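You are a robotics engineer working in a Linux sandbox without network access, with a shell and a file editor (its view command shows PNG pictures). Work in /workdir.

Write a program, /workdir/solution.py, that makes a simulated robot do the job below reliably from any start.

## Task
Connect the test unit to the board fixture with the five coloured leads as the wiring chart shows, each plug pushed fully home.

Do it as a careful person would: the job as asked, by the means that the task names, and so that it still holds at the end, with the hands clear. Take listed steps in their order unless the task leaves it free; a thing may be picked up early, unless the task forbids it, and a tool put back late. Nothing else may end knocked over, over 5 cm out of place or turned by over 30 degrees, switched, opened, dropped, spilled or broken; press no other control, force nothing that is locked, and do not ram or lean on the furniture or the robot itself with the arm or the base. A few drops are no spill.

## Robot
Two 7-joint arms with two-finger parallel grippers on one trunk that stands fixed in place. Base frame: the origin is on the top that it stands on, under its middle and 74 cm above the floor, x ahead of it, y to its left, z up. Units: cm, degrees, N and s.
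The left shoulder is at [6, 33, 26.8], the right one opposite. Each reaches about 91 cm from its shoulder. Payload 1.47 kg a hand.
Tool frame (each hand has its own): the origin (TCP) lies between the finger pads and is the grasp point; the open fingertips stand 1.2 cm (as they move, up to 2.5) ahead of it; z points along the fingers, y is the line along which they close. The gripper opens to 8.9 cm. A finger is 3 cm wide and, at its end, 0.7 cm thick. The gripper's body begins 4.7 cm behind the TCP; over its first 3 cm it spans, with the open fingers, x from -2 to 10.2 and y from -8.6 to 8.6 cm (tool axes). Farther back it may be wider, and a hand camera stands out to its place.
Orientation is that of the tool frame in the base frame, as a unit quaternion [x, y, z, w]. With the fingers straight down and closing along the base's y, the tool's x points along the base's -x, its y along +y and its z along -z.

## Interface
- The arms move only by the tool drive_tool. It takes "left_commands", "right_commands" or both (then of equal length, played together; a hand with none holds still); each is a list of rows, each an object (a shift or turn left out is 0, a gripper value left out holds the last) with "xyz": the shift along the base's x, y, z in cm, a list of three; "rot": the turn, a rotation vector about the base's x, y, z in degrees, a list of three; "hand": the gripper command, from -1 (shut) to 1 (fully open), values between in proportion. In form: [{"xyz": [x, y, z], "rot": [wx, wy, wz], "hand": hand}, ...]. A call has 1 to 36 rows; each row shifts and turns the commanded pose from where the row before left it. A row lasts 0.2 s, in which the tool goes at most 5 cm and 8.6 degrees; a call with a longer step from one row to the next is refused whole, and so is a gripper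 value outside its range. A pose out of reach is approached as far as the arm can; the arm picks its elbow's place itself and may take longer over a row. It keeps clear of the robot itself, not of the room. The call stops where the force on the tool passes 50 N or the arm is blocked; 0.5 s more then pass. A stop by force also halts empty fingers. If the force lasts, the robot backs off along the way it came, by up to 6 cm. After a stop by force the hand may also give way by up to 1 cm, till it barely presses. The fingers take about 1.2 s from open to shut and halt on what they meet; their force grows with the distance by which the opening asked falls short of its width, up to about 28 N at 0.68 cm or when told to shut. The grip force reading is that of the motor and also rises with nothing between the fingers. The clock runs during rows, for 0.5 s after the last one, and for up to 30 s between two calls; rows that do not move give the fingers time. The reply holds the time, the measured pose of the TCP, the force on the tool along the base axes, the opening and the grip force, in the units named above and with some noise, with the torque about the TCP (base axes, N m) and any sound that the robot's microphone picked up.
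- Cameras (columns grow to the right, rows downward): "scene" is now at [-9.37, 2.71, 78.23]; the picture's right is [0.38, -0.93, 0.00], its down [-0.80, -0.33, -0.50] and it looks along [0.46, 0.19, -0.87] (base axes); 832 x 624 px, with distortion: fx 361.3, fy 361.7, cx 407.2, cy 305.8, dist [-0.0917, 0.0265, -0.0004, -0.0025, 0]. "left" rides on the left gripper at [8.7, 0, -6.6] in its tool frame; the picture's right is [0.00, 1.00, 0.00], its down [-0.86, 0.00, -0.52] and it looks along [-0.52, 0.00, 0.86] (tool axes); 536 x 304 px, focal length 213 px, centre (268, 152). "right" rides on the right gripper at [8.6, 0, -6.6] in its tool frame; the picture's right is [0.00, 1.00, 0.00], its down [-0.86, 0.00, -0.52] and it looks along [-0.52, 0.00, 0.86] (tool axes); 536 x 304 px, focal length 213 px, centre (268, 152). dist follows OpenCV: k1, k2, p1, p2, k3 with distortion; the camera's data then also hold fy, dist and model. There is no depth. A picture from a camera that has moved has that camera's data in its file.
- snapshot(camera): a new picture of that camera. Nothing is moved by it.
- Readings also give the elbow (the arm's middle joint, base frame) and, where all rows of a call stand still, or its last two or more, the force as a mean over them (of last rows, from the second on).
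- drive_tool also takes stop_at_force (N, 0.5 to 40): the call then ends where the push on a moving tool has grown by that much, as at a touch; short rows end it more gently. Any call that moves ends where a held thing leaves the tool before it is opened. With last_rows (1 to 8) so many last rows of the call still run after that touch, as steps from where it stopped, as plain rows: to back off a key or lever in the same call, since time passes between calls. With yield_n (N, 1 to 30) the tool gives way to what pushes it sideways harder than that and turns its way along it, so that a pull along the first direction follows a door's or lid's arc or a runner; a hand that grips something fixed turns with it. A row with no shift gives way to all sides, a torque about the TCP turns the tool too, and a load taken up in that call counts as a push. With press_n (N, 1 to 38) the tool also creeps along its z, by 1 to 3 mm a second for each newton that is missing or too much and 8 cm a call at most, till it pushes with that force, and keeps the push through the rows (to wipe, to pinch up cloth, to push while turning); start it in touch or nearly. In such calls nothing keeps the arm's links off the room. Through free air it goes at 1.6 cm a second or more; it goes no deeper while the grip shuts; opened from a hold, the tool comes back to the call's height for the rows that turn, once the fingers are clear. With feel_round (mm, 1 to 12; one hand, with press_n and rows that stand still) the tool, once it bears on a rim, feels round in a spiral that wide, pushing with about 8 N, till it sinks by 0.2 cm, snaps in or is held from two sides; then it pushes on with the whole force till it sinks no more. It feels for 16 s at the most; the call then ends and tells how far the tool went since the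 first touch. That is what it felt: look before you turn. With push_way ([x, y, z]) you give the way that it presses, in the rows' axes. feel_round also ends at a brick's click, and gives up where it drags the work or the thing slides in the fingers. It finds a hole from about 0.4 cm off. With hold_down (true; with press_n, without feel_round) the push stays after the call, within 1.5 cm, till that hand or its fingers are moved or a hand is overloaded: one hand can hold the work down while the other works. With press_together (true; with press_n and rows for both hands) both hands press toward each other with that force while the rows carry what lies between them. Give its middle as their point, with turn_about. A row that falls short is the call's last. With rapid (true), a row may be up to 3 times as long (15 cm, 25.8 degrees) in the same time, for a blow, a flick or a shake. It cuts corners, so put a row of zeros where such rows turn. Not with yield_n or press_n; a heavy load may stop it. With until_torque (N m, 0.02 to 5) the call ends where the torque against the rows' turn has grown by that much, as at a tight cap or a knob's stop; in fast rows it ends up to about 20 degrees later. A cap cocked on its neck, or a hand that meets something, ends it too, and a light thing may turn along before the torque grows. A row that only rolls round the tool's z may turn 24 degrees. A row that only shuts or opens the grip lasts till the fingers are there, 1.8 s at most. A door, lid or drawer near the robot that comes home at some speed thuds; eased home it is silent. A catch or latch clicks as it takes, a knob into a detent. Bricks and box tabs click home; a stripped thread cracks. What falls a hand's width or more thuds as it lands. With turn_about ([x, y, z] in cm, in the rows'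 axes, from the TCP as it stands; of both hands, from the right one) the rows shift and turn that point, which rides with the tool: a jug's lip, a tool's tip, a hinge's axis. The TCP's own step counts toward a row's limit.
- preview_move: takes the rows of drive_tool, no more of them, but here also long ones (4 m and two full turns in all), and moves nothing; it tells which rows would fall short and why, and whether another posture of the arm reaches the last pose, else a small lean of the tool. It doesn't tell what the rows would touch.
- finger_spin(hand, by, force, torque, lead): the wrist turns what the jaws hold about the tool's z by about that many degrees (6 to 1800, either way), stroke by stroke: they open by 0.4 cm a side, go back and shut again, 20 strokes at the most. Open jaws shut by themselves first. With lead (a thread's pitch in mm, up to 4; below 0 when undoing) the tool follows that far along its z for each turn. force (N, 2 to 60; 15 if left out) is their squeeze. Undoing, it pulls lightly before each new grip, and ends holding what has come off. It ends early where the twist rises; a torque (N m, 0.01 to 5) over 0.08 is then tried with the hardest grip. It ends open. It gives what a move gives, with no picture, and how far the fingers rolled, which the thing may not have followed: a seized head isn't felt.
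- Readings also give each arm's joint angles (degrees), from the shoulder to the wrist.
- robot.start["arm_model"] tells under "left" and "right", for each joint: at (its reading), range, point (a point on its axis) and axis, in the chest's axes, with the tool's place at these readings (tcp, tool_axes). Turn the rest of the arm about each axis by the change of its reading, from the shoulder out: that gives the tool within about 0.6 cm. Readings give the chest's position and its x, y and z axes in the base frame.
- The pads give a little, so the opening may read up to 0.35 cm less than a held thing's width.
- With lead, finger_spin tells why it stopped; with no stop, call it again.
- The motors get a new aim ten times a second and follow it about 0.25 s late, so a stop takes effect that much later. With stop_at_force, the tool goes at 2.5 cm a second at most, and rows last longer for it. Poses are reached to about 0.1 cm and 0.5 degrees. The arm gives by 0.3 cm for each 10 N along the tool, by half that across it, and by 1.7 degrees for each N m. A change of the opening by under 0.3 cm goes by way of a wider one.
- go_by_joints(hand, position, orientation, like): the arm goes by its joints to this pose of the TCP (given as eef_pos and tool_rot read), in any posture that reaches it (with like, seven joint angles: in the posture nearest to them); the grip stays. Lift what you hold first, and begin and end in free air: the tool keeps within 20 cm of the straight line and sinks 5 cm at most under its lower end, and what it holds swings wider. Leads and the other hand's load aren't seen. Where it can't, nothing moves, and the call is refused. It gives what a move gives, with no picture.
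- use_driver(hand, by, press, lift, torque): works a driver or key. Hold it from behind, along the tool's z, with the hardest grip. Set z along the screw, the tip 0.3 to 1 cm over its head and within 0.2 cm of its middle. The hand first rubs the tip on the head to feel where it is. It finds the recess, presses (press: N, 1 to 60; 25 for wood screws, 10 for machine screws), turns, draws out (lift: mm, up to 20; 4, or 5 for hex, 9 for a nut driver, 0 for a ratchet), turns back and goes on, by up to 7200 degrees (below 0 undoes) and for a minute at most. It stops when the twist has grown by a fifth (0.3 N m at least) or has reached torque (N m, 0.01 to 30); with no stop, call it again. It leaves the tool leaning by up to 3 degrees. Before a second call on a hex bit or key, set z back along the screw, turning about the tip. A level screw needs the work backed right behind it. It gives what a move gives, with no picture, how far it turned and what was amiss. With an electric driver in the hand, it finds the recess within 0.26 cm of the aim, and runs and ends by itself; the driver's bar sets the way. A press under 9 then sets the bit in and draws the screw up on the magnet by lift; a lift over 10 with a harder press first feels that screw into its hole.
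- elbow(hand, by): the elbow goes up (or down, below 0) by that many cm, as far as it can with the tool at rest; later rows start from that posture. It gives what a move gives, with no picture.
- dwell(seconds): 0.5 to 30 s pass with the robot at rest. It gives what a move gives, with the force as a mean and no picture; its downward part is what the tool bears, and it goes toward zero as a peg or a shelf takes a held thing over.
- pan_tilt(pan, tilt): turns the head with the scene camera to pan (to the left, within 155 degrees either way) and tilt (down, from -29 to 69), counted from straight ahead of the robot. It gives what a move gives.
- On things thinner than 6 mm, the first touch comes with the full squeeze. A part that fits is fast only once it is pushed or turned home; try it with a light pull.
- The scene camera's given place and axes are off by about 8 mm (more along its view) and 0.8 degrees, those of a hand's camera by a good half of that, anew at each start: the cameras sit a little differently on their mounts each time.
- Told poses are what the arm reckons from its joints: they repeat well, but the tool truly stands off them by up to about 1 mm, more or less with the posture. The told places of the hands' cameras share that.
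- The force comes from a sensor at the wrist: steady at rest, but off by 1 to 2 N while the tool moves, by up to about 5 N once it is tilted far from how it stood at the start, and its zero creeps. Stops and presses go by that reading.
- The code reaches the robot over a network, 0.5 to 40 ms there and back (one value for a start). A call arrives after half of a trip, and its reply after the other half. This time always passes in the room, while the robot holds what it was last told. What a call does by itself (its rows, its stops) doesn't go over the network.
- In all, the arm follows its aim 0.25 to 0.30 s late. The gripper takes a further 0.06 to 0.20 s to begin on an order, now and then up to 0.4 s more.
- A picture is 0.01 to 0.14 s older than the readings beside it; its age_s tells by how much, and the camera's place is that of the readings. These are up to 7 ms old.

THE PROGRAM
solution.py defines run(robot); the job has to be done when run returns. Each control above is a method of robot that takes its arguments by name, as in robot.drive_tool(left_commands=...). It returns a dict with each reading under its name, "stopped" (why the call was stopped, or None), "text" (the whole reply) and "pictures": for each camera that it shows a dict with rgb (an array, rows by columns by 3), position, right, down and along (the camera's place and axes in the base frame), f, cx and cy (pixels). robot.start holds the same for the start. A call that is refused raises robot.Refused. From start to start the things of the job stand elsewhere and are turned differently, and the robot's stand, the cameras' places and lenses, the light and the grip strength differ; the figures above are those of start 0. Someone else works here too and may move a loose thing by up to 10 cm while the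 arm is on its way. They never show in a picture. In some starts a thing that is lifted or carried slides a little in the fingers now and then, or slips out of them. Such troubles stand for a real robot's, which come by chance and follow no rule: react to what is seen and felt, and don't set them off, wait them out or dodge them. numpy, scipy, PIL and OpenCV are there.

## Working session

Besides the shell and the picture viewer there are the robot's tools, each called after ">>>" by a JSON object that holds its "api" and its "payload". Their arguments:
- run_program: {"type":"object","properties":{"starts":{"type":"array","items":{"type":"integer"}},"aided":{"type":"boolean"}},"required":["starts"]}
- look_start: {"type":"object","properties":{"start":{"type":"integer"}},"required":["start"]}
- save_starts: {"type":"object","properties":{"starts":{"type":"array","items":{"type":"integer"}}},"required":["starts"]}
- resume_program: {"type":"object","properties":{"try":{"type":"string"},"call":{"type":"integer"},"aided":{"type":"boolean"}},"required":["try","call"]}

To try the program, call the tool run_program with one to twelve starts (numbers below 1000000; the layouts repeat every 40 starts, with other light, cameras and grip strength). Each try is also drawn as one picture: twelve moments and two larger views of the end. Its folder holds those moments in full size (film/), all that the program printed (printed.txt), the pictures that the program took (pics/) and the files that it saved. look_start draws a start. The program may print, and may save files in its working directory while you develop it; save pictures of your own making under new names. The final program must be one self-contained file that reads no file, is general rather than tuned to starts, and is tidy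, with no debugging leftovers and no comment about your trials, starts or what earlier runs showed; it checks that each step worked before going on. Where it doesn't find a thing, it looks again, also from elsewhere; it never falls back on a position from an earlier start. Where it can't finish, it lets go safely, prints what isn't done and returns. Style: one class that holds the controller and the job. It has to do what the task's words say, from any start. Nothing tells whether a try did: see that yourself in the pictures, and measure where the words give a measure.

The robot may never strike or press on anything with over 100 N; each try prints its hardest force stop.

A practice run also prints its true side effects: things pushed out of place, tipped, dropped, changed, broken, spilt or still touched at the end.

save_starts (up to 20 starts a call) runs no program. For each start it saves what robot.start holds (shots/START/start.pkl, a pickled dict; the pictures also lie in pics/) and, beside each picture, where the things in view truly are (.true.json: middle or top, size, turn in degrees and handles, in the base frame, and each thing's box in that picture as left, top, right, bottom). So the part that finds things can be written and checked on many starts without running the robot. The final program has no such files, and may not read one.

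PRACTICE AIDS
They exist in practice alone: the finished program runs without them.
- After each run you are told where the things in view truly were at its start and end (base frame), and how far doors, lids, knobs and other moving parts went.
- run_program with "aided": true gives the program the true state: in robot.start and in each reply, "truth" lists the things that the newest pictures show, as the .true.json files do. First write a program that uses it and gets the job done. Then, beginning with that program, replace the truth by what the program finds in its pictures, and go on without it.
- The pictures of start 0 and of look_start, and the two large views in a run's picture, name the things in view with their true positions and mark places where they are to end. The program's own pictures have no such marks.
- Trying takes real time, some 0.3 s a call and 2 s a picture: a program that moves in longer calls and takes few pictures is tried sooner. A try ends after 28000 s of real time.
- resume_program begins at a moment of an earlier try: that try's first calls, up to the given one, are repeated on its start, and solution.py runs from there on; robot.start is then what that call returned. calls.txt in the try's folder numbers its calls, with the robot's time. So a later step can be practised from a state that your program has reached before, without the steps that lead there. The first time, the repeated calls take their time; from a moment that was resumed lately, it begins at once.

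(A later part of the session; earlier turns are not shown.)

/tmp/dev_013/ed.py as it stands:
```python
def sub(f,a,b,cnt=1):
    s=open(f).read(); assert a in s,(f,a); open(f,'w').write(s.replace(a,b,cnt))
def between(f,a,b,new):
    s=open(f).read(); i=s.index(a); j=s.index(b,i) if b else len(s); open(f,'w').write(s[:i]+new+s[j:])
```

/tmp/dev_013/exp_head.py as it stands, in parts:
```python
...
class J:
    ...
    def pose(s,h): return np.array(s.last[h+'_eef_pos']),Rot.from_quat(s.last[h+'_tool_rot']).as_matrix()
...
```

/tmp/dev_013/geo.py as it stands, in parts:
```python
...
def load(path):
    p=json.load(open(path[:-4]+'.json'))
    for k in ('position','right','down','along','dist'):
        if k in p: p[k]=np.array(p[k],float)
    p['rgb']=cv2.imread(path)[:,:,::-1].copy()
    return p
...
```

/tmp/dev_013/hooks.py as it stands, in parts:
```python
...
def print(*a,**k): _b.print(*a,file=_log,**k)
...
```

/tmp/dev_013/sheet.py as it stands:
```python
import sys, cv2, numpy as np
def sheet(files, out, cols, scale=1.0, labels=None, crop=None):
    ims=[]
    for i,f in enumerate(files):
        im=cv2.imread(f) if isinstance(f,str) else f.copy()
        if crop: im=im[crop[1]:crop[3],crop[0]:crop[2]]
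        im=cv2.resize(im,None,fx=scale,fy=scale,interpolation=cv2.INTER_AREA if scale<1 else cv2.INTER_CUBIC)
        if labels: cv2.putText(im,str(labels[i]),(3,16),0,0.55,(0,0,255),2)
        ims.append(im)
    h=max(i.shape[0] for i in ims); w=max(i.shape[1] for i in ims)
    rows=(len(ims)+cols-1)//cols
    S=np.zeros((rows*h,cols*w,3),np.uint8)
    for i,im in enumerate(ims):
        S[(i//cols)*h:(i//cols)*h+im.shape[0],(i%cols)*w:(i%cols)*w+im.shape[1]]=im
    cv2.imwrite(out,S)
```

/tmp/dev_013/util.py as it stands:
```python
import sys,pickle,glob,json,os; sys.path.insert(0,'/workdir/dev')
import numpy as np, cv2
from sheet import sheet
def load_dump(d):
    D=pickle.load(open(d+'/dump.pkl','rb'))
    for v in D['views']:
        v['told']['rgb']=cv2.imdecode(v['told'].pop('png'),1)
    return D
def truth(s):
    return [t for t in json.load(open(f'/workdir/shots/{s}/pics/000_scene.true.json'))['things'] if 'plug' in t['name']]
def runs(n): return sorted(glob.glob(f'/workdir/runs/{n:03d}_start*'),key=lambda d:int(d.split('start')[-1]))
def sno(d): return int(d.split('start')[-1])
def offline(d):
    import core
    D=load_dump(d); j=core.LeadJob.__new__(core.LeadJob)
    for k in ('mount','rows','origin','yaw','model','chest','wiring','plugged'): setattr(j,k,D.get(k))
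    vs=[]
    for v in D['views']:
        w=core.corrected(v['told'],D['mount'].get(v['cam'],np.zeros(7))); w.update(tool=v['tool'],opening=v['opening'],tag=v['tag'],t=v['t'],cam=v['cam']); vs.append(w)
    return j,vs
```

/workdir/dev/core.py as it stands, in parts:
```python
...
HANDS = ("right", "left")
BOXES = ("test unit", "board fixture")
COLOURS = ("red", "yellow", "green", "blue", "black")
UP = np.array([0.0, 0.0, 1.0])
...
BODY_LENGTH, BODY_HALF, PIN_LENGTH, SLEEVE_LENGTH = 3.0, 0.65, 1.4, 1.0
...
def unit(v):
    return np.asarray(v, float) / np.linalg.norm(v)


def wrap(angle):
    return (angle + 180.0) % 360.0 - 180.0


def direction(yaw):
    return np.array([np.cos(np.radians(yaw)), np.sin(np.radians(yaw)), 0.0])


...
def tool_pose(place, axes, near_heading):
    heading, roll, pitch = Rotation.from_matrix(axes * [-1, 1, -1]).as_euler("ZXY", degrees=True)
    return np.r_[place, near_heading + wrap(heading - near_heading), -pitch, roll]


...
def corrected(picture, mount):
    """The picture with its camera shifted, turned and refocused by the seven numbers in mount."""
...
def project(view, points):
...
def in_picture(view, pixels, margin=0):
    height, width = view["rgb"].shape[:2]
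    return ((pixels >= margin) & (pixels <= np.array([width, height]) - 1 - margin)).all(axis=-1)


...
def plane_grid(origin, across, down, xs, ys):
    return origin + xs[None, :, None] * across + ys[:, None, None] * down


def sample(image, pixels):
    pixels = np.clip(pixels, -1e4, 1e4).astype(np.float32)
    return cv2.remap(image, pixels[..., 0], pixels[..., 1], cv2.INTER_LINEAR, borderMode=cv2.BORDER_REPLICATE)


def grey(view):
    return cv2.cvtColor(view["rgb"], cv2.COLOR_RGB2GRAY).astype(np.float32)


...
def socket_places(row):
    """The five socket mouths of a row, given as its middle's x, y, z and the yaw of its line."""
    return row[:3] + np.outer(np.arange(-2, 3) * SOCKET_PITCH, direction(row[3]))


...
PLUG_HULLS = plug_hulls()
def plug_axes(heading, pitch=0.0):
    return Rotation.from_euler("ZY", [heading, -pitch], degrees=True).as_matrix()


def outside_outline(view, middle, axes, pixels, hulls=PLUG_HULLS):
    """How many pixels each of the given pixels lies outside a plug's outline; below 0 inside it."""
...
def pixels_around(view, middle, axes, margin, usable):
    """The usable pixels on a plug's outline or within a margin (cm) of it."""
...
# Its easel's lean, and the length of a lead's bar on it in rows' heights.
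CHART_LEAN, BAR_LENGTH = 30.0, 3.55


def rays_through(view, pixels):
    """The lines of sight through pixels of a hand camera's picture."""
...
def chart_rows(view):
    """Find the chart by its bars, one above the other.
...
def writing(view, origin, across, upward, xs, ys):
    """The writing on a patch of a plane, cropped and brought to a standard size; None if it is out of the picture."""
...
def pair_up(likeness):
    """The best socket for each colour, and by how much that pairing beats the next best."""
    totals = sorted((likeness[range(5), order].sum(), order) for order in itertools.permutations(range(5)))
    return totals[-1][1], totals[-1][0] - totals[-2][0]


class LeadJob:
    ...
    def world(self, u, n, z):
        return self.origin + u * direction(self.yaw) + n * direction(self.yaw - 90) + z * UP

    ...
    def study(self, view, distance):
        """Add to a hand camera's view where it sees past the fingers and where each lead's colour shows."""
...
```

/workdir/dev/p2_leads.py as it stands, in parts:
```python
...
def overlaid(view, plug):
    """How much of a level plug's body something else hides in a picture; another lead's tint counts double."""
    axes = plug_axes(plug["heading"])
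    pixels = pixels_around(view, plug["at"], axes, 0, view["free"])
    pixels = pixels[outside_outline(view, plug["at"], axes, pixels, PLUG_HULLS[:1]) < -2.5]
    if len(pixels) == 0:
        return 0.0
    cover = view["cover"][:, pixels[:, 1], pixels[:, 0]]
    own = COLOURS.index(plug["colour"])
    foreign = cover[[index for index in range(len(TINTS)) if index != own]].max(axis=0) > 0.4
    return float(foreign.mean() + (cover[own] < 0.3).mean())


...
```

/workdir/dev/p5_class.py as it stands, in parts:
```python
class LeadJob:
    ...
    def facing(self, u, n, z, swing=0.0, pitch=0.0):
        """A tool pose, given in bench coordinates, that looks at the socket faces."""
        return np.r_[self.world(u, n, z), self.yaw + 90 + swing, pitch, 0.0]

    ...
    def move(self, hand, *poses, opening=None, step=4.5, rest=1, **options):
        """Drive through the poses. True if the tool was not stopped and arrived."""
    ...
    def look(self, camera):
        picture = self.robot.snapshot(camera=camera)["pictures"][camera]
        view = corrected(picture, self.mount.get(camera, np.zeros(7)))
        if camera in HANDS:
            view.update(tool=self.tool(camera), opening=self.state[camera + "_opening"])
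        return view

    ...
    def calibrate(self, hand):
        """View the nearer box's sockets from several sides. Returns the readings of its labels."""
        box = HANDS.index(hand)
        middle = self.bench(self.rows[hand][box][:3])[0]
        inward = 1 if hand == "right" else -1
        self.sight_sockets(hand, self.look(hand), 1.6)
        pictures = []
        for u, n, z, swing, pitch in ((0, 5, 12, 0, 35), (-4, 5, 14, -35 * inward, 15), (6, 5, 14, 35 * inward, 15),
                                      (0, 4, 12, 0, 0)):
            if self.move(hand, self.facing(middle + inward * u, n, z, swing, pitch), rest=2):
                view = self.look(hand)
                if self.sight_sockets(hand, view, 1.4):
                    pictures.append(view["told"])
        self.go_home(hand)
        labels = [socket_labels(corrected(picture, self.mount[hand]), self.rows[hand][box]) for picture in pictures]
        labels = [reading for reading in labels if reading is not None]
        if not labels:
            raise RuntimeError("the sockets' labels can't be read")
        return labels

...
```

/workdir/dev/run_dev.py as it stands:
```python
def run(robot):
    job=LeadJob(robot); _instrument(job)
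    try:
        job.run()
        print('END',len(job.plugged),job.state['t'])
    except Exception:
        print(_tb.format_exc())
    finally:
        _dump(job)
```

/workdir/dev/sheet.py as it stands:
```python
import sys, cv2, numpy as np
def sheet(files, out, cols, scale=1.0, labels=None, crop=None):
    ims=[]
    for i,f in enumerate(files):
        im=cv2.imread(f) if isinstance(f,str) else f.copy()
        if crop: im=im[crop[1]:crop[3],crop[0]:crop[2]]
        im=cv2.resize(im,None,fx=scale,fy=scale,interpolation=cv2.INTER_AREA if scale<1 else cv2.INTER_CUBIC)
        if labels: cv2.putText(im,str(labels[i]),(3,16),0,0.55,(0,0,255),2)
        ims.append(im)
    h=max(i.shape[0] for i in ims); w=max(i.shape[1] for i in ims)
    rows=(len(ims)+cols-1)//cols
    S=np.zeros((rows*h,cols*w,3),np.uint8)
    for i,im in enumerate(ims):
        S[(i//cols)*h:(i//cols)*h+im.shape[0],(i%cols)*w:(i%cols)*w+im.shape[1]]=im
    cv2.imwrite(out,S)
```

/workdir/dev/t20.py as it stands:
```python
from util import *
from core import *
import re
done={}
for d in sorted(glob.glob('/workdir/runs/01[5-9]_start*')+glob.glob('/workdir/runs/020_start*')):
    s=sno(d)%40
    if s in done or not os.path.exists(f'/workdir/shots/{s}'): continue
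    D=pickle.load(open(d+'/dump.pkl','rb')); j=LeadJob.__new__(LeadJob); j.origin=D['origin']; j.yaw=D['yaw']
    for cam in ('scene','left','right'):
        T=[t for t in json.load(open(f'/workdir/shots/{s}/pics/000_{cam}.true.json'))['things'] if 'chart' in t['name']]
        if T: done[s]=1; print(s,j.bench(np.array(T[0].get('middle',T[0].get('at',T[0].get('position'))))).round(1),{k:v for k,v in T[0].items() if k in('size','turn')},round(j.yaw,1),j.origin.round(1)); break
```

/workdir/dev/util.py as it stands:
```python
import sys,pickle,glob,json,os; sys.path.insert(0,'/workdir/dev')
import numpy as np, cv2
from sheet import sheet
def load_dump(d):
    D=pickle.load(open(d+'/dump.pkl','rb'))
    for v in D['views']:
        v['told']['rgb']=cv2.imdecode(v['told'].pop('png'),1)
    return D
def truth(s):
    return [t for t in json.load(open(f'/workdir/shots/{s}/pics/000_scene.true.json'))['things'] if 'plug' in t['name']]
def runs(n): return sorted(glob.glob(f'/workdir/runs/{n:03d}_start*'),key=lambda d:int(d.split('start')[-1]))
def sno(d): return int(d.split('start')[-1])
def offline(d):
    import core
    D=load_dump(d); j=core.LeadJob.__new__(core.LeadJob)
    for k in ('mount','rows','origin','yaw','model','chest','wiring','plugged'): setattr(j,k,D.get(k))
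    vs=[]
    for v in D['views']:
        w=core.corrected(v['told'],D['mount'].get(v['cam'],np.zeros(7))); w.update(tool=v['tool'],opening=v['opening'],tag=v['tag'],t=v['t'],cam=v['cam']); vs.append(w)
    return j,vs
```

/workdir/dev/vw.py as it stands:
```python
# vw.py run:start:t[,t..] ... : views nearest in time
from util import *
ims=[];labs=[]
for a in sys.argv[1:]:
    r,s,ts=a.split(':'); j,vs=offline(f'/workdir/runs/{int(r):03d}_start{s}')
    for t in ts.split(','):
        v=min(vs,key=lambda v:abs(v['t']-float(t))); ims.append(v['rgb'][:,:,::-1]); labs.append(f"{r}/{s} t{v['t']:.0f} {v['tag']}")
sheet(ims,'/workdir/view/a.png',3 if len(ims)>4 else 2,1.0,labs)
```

```bash
cd /workdir/dev; sed -i "s/T\[0\].get('middle',T\[0\].get('at',T\[0\].get('position')))/T[0]['centre']/; s/'turn')/'yaw','tilt')/" t20.py; python3 t20.py
```

```text
1 [ 46.5 -23.8  13.3] {'size': [42.0, 19.3, 26.5], 'yaw': 32.0, 'tilt': 0} 45.0 [34.3 29.3  0. ]
10 [ 46.  -18.2  13.3] {'size': [42.0, 19.3, 26.5], 'yaw': 31.0, 'tilt': 0} 44.8 [23.6 18.7  0. ]
13 [ 46.3 -22.8  13.3] {'size': [42.0, 19.3, 26.5], 'yaw': 34.0, 'tilt': 0} 44.8 [30.8 25.9  0. ]
15 [ 44.6 -25.7  13.3] {'size': [42.0, 19.3, 26.5], 'yaw': 21.0, 'tilt': 0} 45.0 [27.2 22.3  0. ]
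16 [ 44.6 -24.3  13.3] {'size': [42.0, 19.3, 26.5], 'yaw': 38.0, 'tilt': 0} 45.0 [34.3 29.4  0. ]
17 [ 46.4 -24.2  13.3] {'size': [42.0, 19.3, 26.5], 'yaw': 31.0, 'tilt': 0} 44.8 [27.2 22.3  0. ]
2 [ 46.4 -26.9  13.3] {'size': [42.0, 19.3, 26.5], 'yaw': 34.0, 'tilt': 0} 45.2 [27.2 22.3  0. ]
6 [ 42.2 -21.2  13.3] {'size': [42.0, 19.3, 26.5], 'yaw': 31.0, 'tilt': 0} 45.1 [27.2 22.3  0. ]
8 [ 44.6 -24.   13.3] {'size': [42.0, 19.3, 26.5], 'yaw': 37.0, 'tilt': 0} 45.3 [34.3 29.3  0. ]
9 [ 34.6 -21.6  13.3] {'size': [42.0, 19.3, 26.5], 'yaw': 33.0, 'tilt': 0} 44.8 [27.1 22.2  0. ]
19 [ 42.9 -28.3  13.3] {'size': [42.0, 19.3, 26.5], 'yaw': 33.0, 'tilt': 0} 45.2 [27.2 22.3  0. ]
20 [ 44.2 -30.3  13.3] {'size': [42.0, 19.3, 26.5], 'yaw': 31.0, 'tilt': 0} 45.2 [34.3 29.4  0. ]
21 [ 44.6 -21.9  13.3] {'size': [42.0, 19.3, 26.5], 'yaw': 23.0, 'tilt': 0} 45.0 [30.7 25.7  0. ]
22 [ 42.1 -20.6  13.3] {'size': [42.0, 19.3, 26.5], 'yaw': 32.0, 'tilt': 0} 45.0 [27.2 22.3  0. ]
26 [ 45.1 -23.9  13.3] {'size': [42.0, 19.3, 26.5], 'yaw': 38.0, 'tilt': 0} 44.9 [34.2 29.4  0. ]
27 [ 46.9 -21.1  13.3] {'size': [42.0, 19.3, 26.5], 'yaw': 33.0, 'tilt': 0} 45.2 [27.2 22.3  0. ]
28 [ 44.6 -27.2  13.3] {'size': [42.0, 19.3, 26.5], 'yaw': 38.0, 'tilt': 0} 45.0 [30.7 25.8  0. ]
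29 [ 43.4 -29.2  13.3] {'size': [42.0, 19.3, 26.5], 'yaw': 30.0, 'tilt': 0} 44.9 [27.3 22.3  0. ]
3 [ 46.1 -22.4  13.3] {'size': [42.0, 19.3, 26.5], 'yaw': 35.0, 'tilt': 0} 45.0 [27.3 22.3  0. ]
4 [ 45.7 -18.2  13.3] {'size': [42.0, 19.3, 26.5], 'yaw': 31.0, 'tilt': 0} 45.1 [30.8 25.9  0. ]
7 [ 43.7 -23.4  13.3] {'size': [42.0, 19.3, 26.5], 'yaw': 27.0, 'tilt': 0} 45.1 [27.2 22.3  0. ]
11 [ 32.  -25.2  13.3] {'size': [42.0, 19.3, 26.5], 'yaw': 18.0, 'tilt': 0} 45.2 [27.3 22.3  0. ]
12 [ 44.6 -26.3  13.3] {'size': [42.0, 19.3, 26.5], 'yaw': 36.0, 'tilt': 0} 44.7 [27.2 22.3  0. ]
14 [ 33.6 -27.4  13.3] {'size': [42.0, 19.3, 26.5], 'yaw': 24.0, 'tilt': 0} 45.1 [27.2 22.3  0. ]
```

```bash
cd /workdir/dev; sed -n 36,110p p3_chart.py; grep -n "def read_chart" -A20 p5_class.py; python3 vw.py 20:81:512,568,629 20:95:121,218 20:86:203 20:107:143 20:96:177,659
```

```text
def chart_rows(view):
    """Find the chart by its bars, one above the other.

    Returns where each colour's bar begins and the sheet's axes, a row's height long, all drawn to
    an arbitrary distance from the camera; or None.
    """
    sheets = []
    for rays in map(np.array, itertools.islice(itertools.product(*tinted_bars(view)), 2000)):
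        if rays[..., 2].max() > -0.02:
            continue
        level = rays / -rays[..., 2:]
        across = unit(((level[:, 1] - level[:, 0]) / (level[:, 0] ** 2).sum(axis=1, keepdims=True)).sum(axis=0))
        upward = turn(-CHART_LEAN * across) @ UP
        ends = rays / (rays @ np.cross(upward, across))[..., None]
        pitch = np.linalg.norm(ends[:, 1] - ends[:, 0], axis=1).mean() / BAR_LENGTH
        drawn = (ends - ends[:, 0].mean(axis=0)) @ np.array([across, upward]).T / pitch
        heights = drawn[..., 1].mean(axis=1)
        slots = np.round(heights - heights.min()).astype(int)
        misfit = (drawn - [[[0, slot - slots.mean()], [BAR_LENGTH, slot - slots.mean()]] for slot in slots]).std()
        if len(set(slots)) == 4 and slots.max() < 5 and misfit < 0.15:
            sheets.append((misfit, view["at"] + ends[:, 0], across * pitch, upward * pitch, slots))
    if not sheets:
        return None
    _, starts, across, upward, slots = min(sheets, key=lambda sheet: sheet[0])
    line = np.polyfit(slots, starts, 1)
    spare = [line[0] * slot + line[1] for slot in range(slots.max() - 4, 5) if slot not in slots]
    strokes = project(view, np.array(spare)[:, None] + np.outer(np.linspace(0, BAR_LENGTH, 30), across))
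    return [*starts, spare[np.percentile(sample(grey(view), strokes), 80, axis=1).argmin()]], across, upward


def writing(view, origin, across, upward, xs, ys):
    """The writing on a patch of a plane, cropped and brought to a standard size; None if it is out of the picture."""
    pixels = project(view, plane_grid(origin, across, upward, np.linspace(*xs, 160), np.linspace(*ys, 60)[::-1]))
    if not in_picture(view, pixels).all():
        return None
    patch = sample(grey(view), pixels)
    ink = np.clip(1 - patch / np.percentile(patch, 80, axis=0).clip(np.median(patch)), 0, 1)
    marks, _ = ndimage.label(ink > 0.5 * np.percentile(ink, 99), np.ones((3, 3)))
    middle = np.isin(marks, marks[22:38]) & (marks > 0)
    if not middle.any():
        return None
    crop = ink[ndimage.find_objects(middle.astype(int))[0]]
    crop = cv2.GaussianBlur(cv2.resize(crop, (72, 24), interpolation=cv2.INTER_AREA), (0, 0), 1.5)
    return unit(crop - crop.mean()).ravel()


def chart_entries(view):
    """What the chart says at the two ends of each colour's bar, or None if it can't all be seen."""
    sheet = chart_rows(view)
    if sheet is None:
        return None
    starts, across, upward = sheet
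    entries = [[writing(view, start, across, upward, span, (-0.35, 0.65)) for start in starts]
               for span in ((-1.5, -0.3), (BAR_LENGTH + 0.25, BAR_LENGTH + 3.36))]
    return None if any(entry is None for column in entries for entry in column) else np.array(entries)


def socket_labels(view, row):
    """What is written over each socket of a row, or None if it can't all be seen."""
    labels = [writing(view, place, direction(row[3]), UP, (-1.88, 1.88), (1.15, 3.7)) for place in socket_places(row)]
    return None if any(label is None for label in labels) else np.array(labels)


def pair_up(likeness):
    """The best socket for each colour, and by how much that pairing beats the next best."""
    totals = sorted((likeness[range(5), order].sum(), order) for order in itertools.permutations(range(5)))
    return totals[-1][1], totals[-1][0] - totals[-2][0]
221:    def read_chart(self, labels):
222-        """Find each lead's two sockets by matching what the chart says with the boxes' labels."""
223-        for pose in ((30, 4, 27, -15, 48), (26, 8, 28, -5, 45), (24, 6, 30, -35, 46), (34, 10, 28, -15, 40),
224-                     (20, 14, 30, -20, 42), (36, 0, 30, -30, 45)):
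225-            self.move("left", self.facing(*pose), rest=2)
226-            entries = chart_entries(self.look("left"))
227-            if entries is None:
228-                continue
229-            sockets, margins = zip(*(pair_up(np.max([column @ reading.T for reading in readings], axis=0))
230-                                     for column, readings in zip(entries, labels)))
231-            print("chart", sockets, np.round(margins, 2))  # DEV
232-            if min(margins) > 0.25:
233-                self.wiring = dict(zip(COLOURS, zip(*sockets)))
234-                return
235-        raise RuntimeError("the wiring chart can't be read")
236-
237-    def survey(self):
238-        """Find the sockets, measure them with both hands' cameras, and read the chart."""
239-        self.find_bench()
240-        self.find_boxes()
241-        self.move("right", self.home("right"))
```

View /workdir/view/a.png

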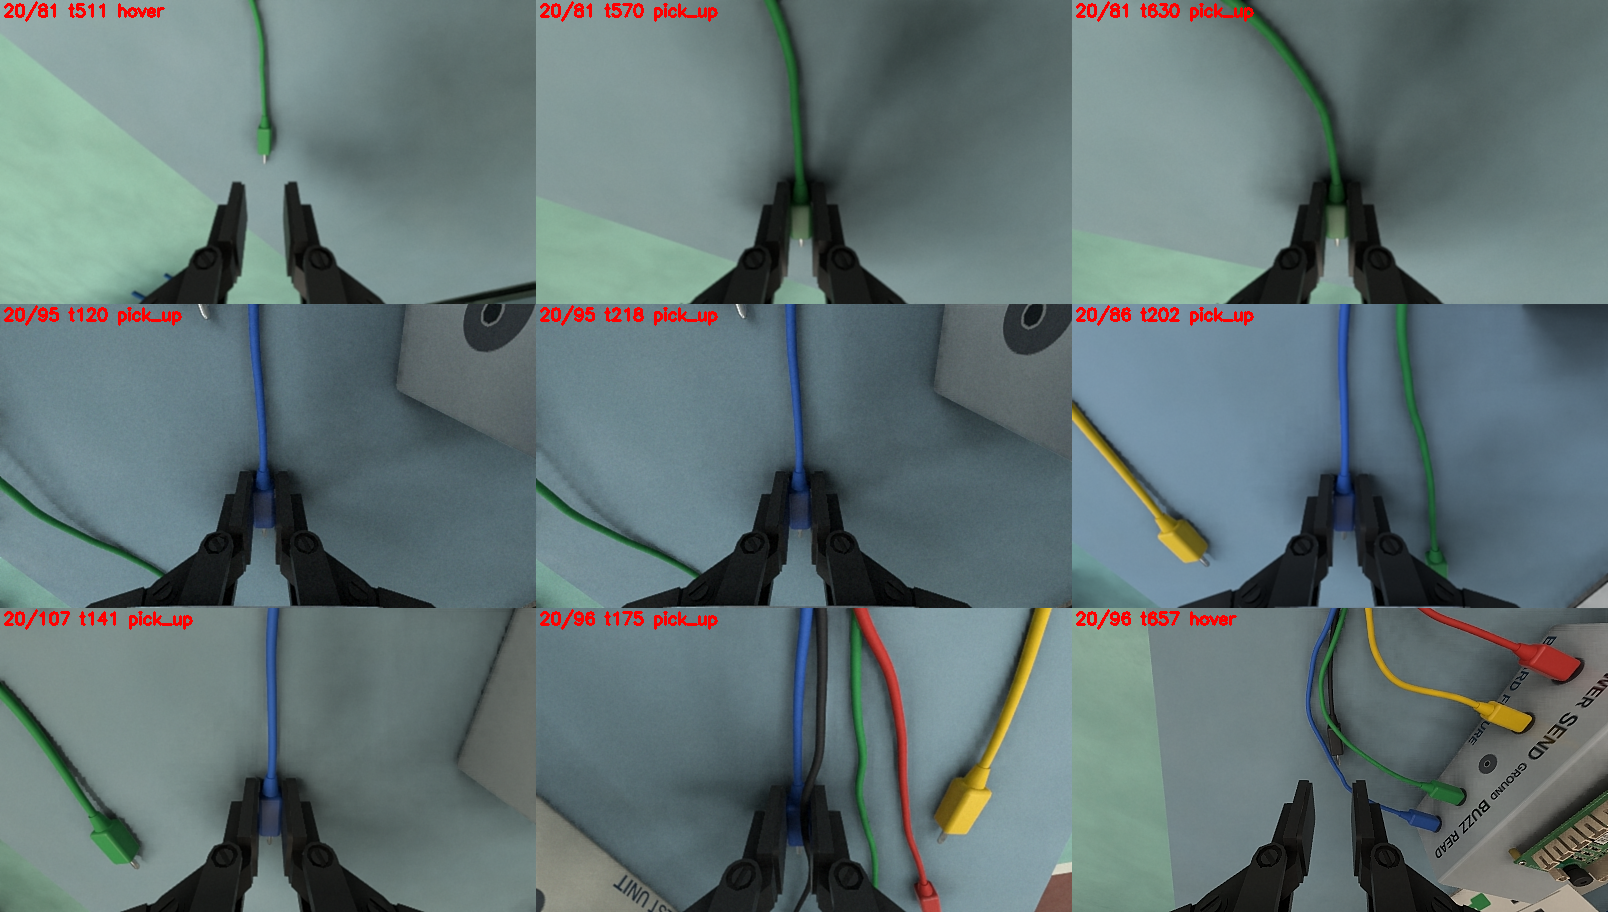

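```bash
cd /workdir/dev; grep -n "caught" p8_act.py; cat > t21.py <<'E'
from util import *
from core import *
import re
from multiprocessing import Pool
def one(d):
    try: L=open(d+'/log.txt').read().split('\n'); j,vs=offline(d)
    except Exception: return []
    ev=[];t=0
    for l in L:
        m=re.match(r'\s+\[([\d.]+)\]',l)
        if m: t=float(m[1])
        m=re.match(r'closeup (\w+) \[(.*?)\] (\S+)',l)
        if m: ev.append((t,m[1],np.array(m[2].split(),float),float(m[3])))
    out=[]
    for v in vs:
        if v['tag']!='pick_up': continue
        e=[x for x in ev if x[0]<v['t']][-1]
        place,axes=v['tool']; at=j.world(*e[2]); pose=tool_pose(place,axes,0)
        roll=np.radians(abs(pose[5]))
        middle=(at+UP*BODY_HALF*(np.cos(roll)+np.sin(roll)-1)-place)@axes*[1,0,1]
        flip=0 if abs(wrap(pose[3]-j.yaw-e[3]))<90 else 180
        j.study(v,9)
        out.append(dict(name=f"{d[15:17]}/{sno(d)} {v['t']:.0f}",view={k:v[k] for k in v if k not in('told','cover','rgb','free')},rgb=v['rgb'][130:304,200:336].copy(),cover=v['cover'][:,130:304,200:336].astype(np.float16),free=v['free'][130:304,200:336],plug=dict(colour=e[1],at=place+axes@middle,heading=pose[3]+flip),opening=v['opening']))
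    return out
if __name__=='__main__':
    with Pool(6) as p: R=sum(p.map(one,sorted(glob.glob('/workdir/runs/01[5679]_start*')+glob.glob('/workdir/runs/020_start*'))),[])
    pickle.dump(R,open('/tmp/picks.pkl','wb')); print(len(R))
E
nproc; OMP_NUM_THREADS=1 python3 t21.py
```

```text
73:        caught = overlaid(view, dict(plug, at=place + axes @ middle, heading=self.aim[hand][3] + style[0]))
74:        print("caught", round(caught, 2), self.state[hand + "_opening"]) if caught > 0.15 or not self.holds(hand) else None  # DEV
75:        if not self.holds(hand) or caught > 0.3 + 0.06 * self.setbacks(plug):
2
625
```

```bash
cd /workdir/dev; cat > t22.py <<'E'
from util import *
from core import *
R=pickle.load(open('/tmp/picks.pkl','rb'))
rows=[]
for r in R:
    v=dict(r['view']); v['centre']=v['centre']-[200,130]; v.update(rgb=r['rgb'],cover=r['cover'].astype(np.float32),free=r['free'])
    plug=r['plug']; axes=plug_axes(plug['heading'])
    pixels = pixels_around(v, plug["at"], axes, 0, v["free"])
    pixels = pixels[outside_outline(v, plug["at"], axes, pixels, PLUG_HULLS[:1]) < -2.5]
    if len(pixels)==0: continue
    cover = v["cover"][:, pixels[:, 1], pixels[:, 0]]; own=COLOURS.index(plug['colour'])
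    foreign = cover[[i for i in range(4) if i != own]].max(axis=0) > 0.4
    miss=cover[own]<0.3
    g=v['rgb'][pixels[:,1],pixels[:,0]].max(axis=1).astype(float)
    ref=np.percentile(g,75)
    dark=miss&(g<0.7*ref)
    rows.append((foreign.mean()+miss.mean(),foreign.mean(),dark.mean(),r,pixels))
rows.sort(key=lambda x:-x[0])
sel=[x for x in rows if x[0]>0.08]
print(len(sel))
ims=[];labs=[]
for a,f,dk,r,px in sel[:60]:
    im=cv2.resize(r['rgb'][20:130,28:108,::-1],None,fx=2,fy=2,interpolation=cv2.INTER_CUBIC); im=np.clip(im*1.6,0,255).astype(np.uint8)
    cv2.putText(im,f"{a:.2f} f{f:.2f} d{dk:.2f}",(2,210),0,0.45,(0,255,255),1); cv2.putText(im,f"{r['plug']['colour']} {r['opening']}",(2,195),0,0.45,(0,255,255),1)
    ims.append(im); labs.append(r['name'])
sheet(ims,'/workdir/view/a.png',10,1,labs)
E
python3 t22.py
```

```text
22
```

View /workdir/view/a.png

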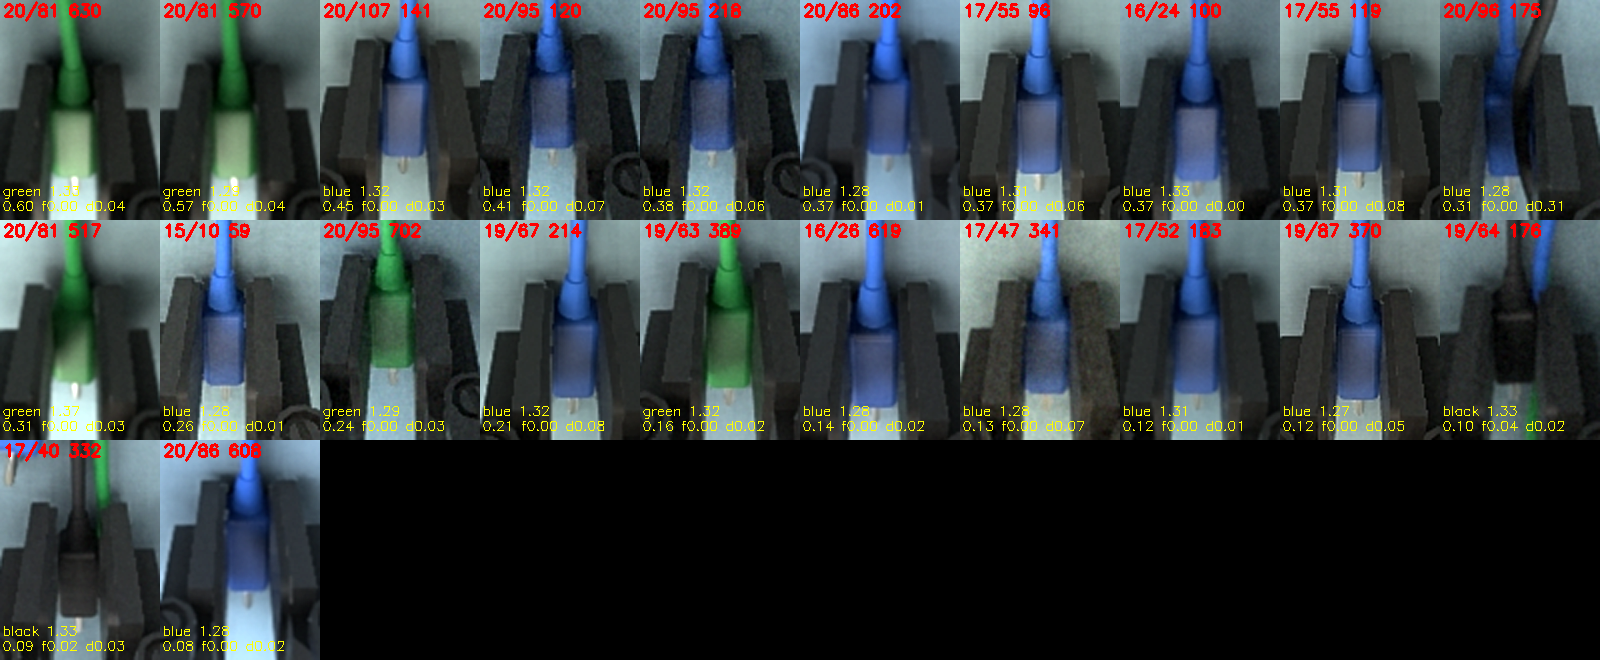

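```bash
cd /workdir/dev; cat > e99.py <<'E'
from ed import *
sub('p2_leads.py','''    """How much of a level plug's body something else hides in a picture; another lead's tint counts double."""''',
'''    """How much of a level plug's body another lead hides in a picture; a tint counts double, glare not at all."""''')
sub('p2_leads.py',"""    return float(foreign.mean() + (cover[own] < 0.3).mean())
""","""    brightness = view["rgb"][pixels[:, 1], pixels[:, 0]].max(axis=1)
    black = (cover[own] < 0.3) & (brightness < 0.7 * np.percentile(brightness, 75))
    return float(foreign.mean() + (foreign | black).mean())
""")
sub('p8_act.py',"caught > 0.3 + 0.06","caught > 0.22 + 0.06")
sub('p3_chart.py',"""        pitch = np.linalg.norm(ends[:, 1] - ends[:, 0], axis=1).mean() / BAR_LENGTH
""","""        lengths = np.linalg.norm(ends[:, 1] - ends[:, 0], axis=1)
        pitch = np.median(lengths) / BAR_LENGTH
        # The fixture may hide the beginning of one bar.
        ends[lengths.argmin(), 0] = ends[lengths.argmin(), 1] - across * pitch * BAR_LENGTH
""")
between('p3_chart.py','def writing','def pair_up','''def writing(view, origin, across, upward, xs, ys):
    """The writing on a patch of a plane, cropped and brought to a standard size; a blank if none can be seen."""
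    blank = np.zeros(np.prod(WORD_SIZE))
    pixels = project(view, plane_grid(origin, across, upward, np.linspace(*xs, 160), np.linspace(*ys, 60)[::-1]))
    if not in_picture(view, pixels).all():
        return blank
    patch = sample(grey(view), pixels)
    ink = np.clip(1 - patch / np.percentile(patch, 80, axis=0).clip(np.median(patch)), 0, 1)
    marks, _ = ndimage.label(ink > 0.5 * np.percentile(ink, 99), np.ones((3, 3)))
    middle = np.isin(marks, marks[22:38]) & (marks > 0)
    if middle.sum() < 40:
        return blank
    crop = ink[ndimage.find_objects(middle.astype(int))[0]]
    crop = cv2.GaussianBlur(cv2.resize(crop, WORD_SIZE, interpolation=cv2.INTER_AREA), (0, 0), 1.5)
    return unit(crop - crop.mean()).ravel()


def chart_entries(view):
    """What the chart says at the two ends of each colour's bar; nothing if the picture doesn't show the chart."""
    sheet = chart_rows(view)
    if sheet is None:
        return []
    starts, across, upward = sheet
    return np.array([[writing(view, start, across, upward, span, (-0.35, 0.65)) for start in starts]
                     for span in ((-1.5, -0.3), (BAR_LENGTH + 0.25, BAR_LENGTH + 3.36))])


def socket_labels(view, row):
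    """What is written over each socket of a row."""
    return np.array([writing(view, place, direction(row[3]), UP, (-1.88, 1.88), (1.15, 3.7))
                     for place in socket_places(row)])


''')
sub('p3_chart.py',"CHART_LEAN, BAR_LENGTH = 30.0, 3.55\n","CHART_LEAN, BAR_LENGTH = 30.0, 3.55\n# Words are compared at this size in pixels.\nWORD_SIZE = (72, 24)\n")
between('p5_class.py','        labels = [socket_labels(','    def survey','''        if not pictures:
            raise RuntimeError("the sockets can't be seen from close by")
        return [socket_labels(corrected(picture, self.mount[hand]), self.rows[hand][box]) for picture in pictures]

    def read_chart(self, labels):
        """Find each lead's two sockets by matching what the chart says with the boxes' labels.

        Each entry is taken from the view that shows it best; one that no view shows gets the socket left over.
        """
        likeness = np.zeros((len(BOXES), len(COLOURS), len(COLOURS)))
        for pose in ((30, 4, 27, -15, 48), (36, -6, 35, 0, 27), (24, 6, 30, -35, 46), (26, 8, 28, -5, 45),
                     (38, 6, 30, -10, 38), (20, 14, 30, -20, 42)):
            self.move("left", self.facing(*pose), rest=2)
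            for known, column, readings in zip(likeness, chart_entries(self.look("left")), labels):
                match = np.max([column @ reading.T for reading in readings], axis=0)
                clearer = match.max(axis=1) > np.maximum(known.max(axis=1), 0.55)
                known[clearer] = match[clearer]
            sockets, margins = zip(*map(pair_up, likeness))
            print("chart", sockets, np.round(margins, 2), likeness.max(axis=2).round(2).tolist())  # DEV
            if likeness.any(axis=2).all() and min(margins) > 0.25:
                break
        if min(margins) < 0.1:
            raise RuntimeError("the wiring chart can't be read")
        self.wiring = dict(zip(COLOURS, zip(*sockets)))

''')
E
python3 e99.py && ./build.sh dev/run_dev.py; cat > t23.py <<'E'
from util import *
from core import *
want=((0,2,4,3,1),(0,1,3,4,2))
for d in sum((runs(int(n)) for n in sys.argv[1:]),[]):
    j,vs=offline(d); r=[v for v in vs if v['tag'] in('read_chart',)]
    labels=[[socket_labels(v,j.rows[HANDS[h]][h]) for v in [v for v in vs if v['tag']=='calibrate' and v['cam']==HANDS[h]][1:]] for h in (0,1)]
    for k,v in enumerate(r):
        likeness=np.zeros((2,5,5)); raw=[]
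        for known, column, readings in zip(likeness, chart_entries(v), labels):
            match = np.max([column @ reading.T for reading in readings], axis=0); raw.append(match.max(axis=1).round(2).tolist())
            clearer = match.max(axis=1) > np.maximum(known.max(axis=1), 0.55)
            known[clearer] = match[clearer]
        sockets, margins = zip(*map(pair_up, likeness))
        L=likeness.copy(); L[:,2]=0
        print(sno(d),k,'' if sockets==want else 'WRONG',np.round(margins,2),raw,'w/o green',[round(pair_up(x)[1],2) for x in L])
E
python3 t23.py 15 20
```

```text
1 0  [0.49 0.84] [[0.99, 0.98, 0.98, 0.97, 0.96], [0.94, 0.97, 0.97, 0.98, 0.94]] w/o green [np.float64(0.3), np.float64(0.75)]
2 0  [0.51 0.92] [[0.98, 0.99, 0.99, 0.99, 0.97], [0.87, 0.97, 0.94, 0.96, 0.79]] w/o green [np.float64(0.31), np.float64(0.56)]
5 0  [0.52 0.95] [[0.97, 0.98, 0.98, 0.99, 0.97], [0.79, 0.91, 0.89, 0.96, 0.71]] w/o green [np.float64(0.29), np.float64(0.54)]
6 0  [0.53 0.93] [[0.96, 0.98, 0.98, 0.98, 0.92], [0.82, 0.87, 0.86, 0.9, 0.72]] w/o green [np.float64(0.26), np.float64(0.51)]
8 0  [0.52 0.89] [[0.97, 0.98, 0.97, 0.99, 0.98], [0.85, 0.92, 0.95, 0.89, 0.75]] w/o green [np.float64(0.27), np.float64(0.57)]
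9 0  [0.33 0.84] [[0.99, 0.99, 0.0, 0.99, 0.98], [0.86, 0.87, 0.91, 0.9, 0.82]] w/o green [np.float64(0.33), np.float64(0.58)]
9 1  [0.32 0.85] [[0.97, 0.99, 0.49, 0.98, 0.97], [0.87, 0.89, 0.93, 0.92, 0.82]] w/o green [np.float64(0.32), np.float64(0.58)]
10 0  [0.51 0.89] [[0.99, 0.99, 0.96, 0.98, 0.97], [0.9, 0.95, 0.98, 0.96, 0.79]] w/o green [np.float64(0.34), np.float64(0.56)]
13 0  [0.5  0.89] [[0.98, 0.98, 0.99, 0.99, 0.94], [0.83, 0.92, 0.91, 0.92, 0.77]] w/o green [np.float64(0.38), np.float64(0.6)]
15 0  [0.56 0.88] [[0.98, 0.98, 0.98, 0.96, 0.96], [0.86, 0.89, 0.91, 0.95, 0.8]] w/o green [np.float64(0.32), np.float64(0.61)]
16 0  [0.55 0.87] [[0.99, 0.97, 0.99, 0.98, 0.97], [0.8, 0.86, 0.86, 0.94, 0.74]] w/o green [np.float64(0.33), np.float64(0.54)]
17 0  [0.54 0.87] [[0.99, 0.98, 0.98, 0.97, 0.98], [0.94, 0.95, 0.96, 0.98, 0.88]] w/o green [np.float64(0.34), np.float64(0.66)]
18 0  [0.5  0.83] [[0.99, 0.99, 0.99, 0.99, 0.99], [0.92, 0.98, 0.98, 0.97, 0.85]] w/o green [np.float64(0.33), np.float64(0.62)]
80 0  [0.54 0.88] [[0.99, 0.99, 0.98, 0.97, 0.97], [0.84, 0.93, 0.92, 0.92, 0.79]] w/o green [np.float64(0.34), np.float64(0.61)]
81 0  [0.42 0.93] [[0.98, 0.97, 0.99, 0.98, 0.96], [0.84, 0.92, 0.94, 0.91, 0.74]] w/o green [np.float64(0.29), np.float64(0.59)]
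82 0  [0.5  0.85] [[0.99, 0.99, 0.99, 0.99, 0.96], [0.88, 0.95, 0.98, 0.97, 0.83]] w/o green [np.float64(0.36), np.float64(0.68)]
85 0  [0.57 0.89] [[0.99, 0.98, 0.99, 0.99, 0.99], [0.9, 0.96, 0.97, 0.98, 0.94]] w/o green [np.float64(0.35), np.float64(0.75)]
86 0  [0.53 0.93] [[0.98, 0.98, 0.96, 0.98, 0.97], [0.82, 0.85, 0.89, 0.94, 0.76]] w/o green [np.float64(0.3), np.float64(0.58)]
88 0  [0.59 0.84] [[0.99, 0.99, 0.99, 0.98, 0.98], [0.94, 0.96, 0.97, 0.97, 0.86]] w/o green [np.float64(0.34), np.float64(0.62)]
89 0  [0.33 0.88] [[0.99, 0.99, 0.0, 0.99, 0.98], [0.89, 0.9, 0.93, 0.96, 0.88]] w/o green [np.float64(0.33), np.float64(0.7)]
89 1  [0.36 0.87] [[0.98, 0.99, 0.42, 0.99, 0.98], [0.9, 0.9, 0.93, 0.96, 0.88]] w/o green [np.float64(0.36), np.float64(0.69)]
89 2  [0.33 0.87] [[0.99, 0.99, 0.0, 0.99, 0.98], [0.89, 0.88, 0.93, 0.96, 0.84]] w/o green [np.float64(0.33), np.float64(0.62)]
89 3  [0.35 0.83] [[0.99, 0.99, 0.05, 0.99, 0.97], [0.86, 0.87, 0.93, 0.97, 0.87]] w/o green [np.float64(0.35), np.float64(0.68)]
89 4  [0.25 0.9 ] [[0.98, 0.99, 0.57, 0.99, 0.96], [0.9, 0.9, 0.95, 0.96, 0.86]] w/o green [np.float64(0.31), np.float64(0.65)]
89 5 WRONG [0. 0.] [] w/o green [np.float64(0.0), np.float64(0.0)]
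95 0  [0.5  0.86] [[0.99, 0.99, 0.98, 0.99, 0.97], [0.86, 0.89, 0.92, 0.96, 0.81]] w/o green [np.float64(0.32), np.float64(0.62)]
96 0  [0.49 0.81] [[0.99, 0.97, 0.96, 0.97, 0.96], [0.95, 0.95, 0.96, 0.97, 0.88]] w/o green [np.float64(0.37), np.float64(0.69)]
101 0  [0.56 0.88] [[0.99, 0.99, 0.98, 0.99, 0.98], [0.83, 0.9, 0.89, 0.92, 0.76]] w/o green [np.float64(0.3), np.float64(0.59)]
106 0  [0.51 0.86] [[0.99, 0.99, 0.99, 0.99, 0.97], [0.95, 0.96, 0.99, 0.98, 0.91]] w/o green [np.float64(0.33), np.float64(0.7)]
107 0  [0.51 0.87] [[0.99, 0.99, 0.98, 0.99, 0.97], [0.88, 0.94, 0.98, 0.97, 0.78]] w/o green [np.float64(0.3), np.float64(0.55)]
```

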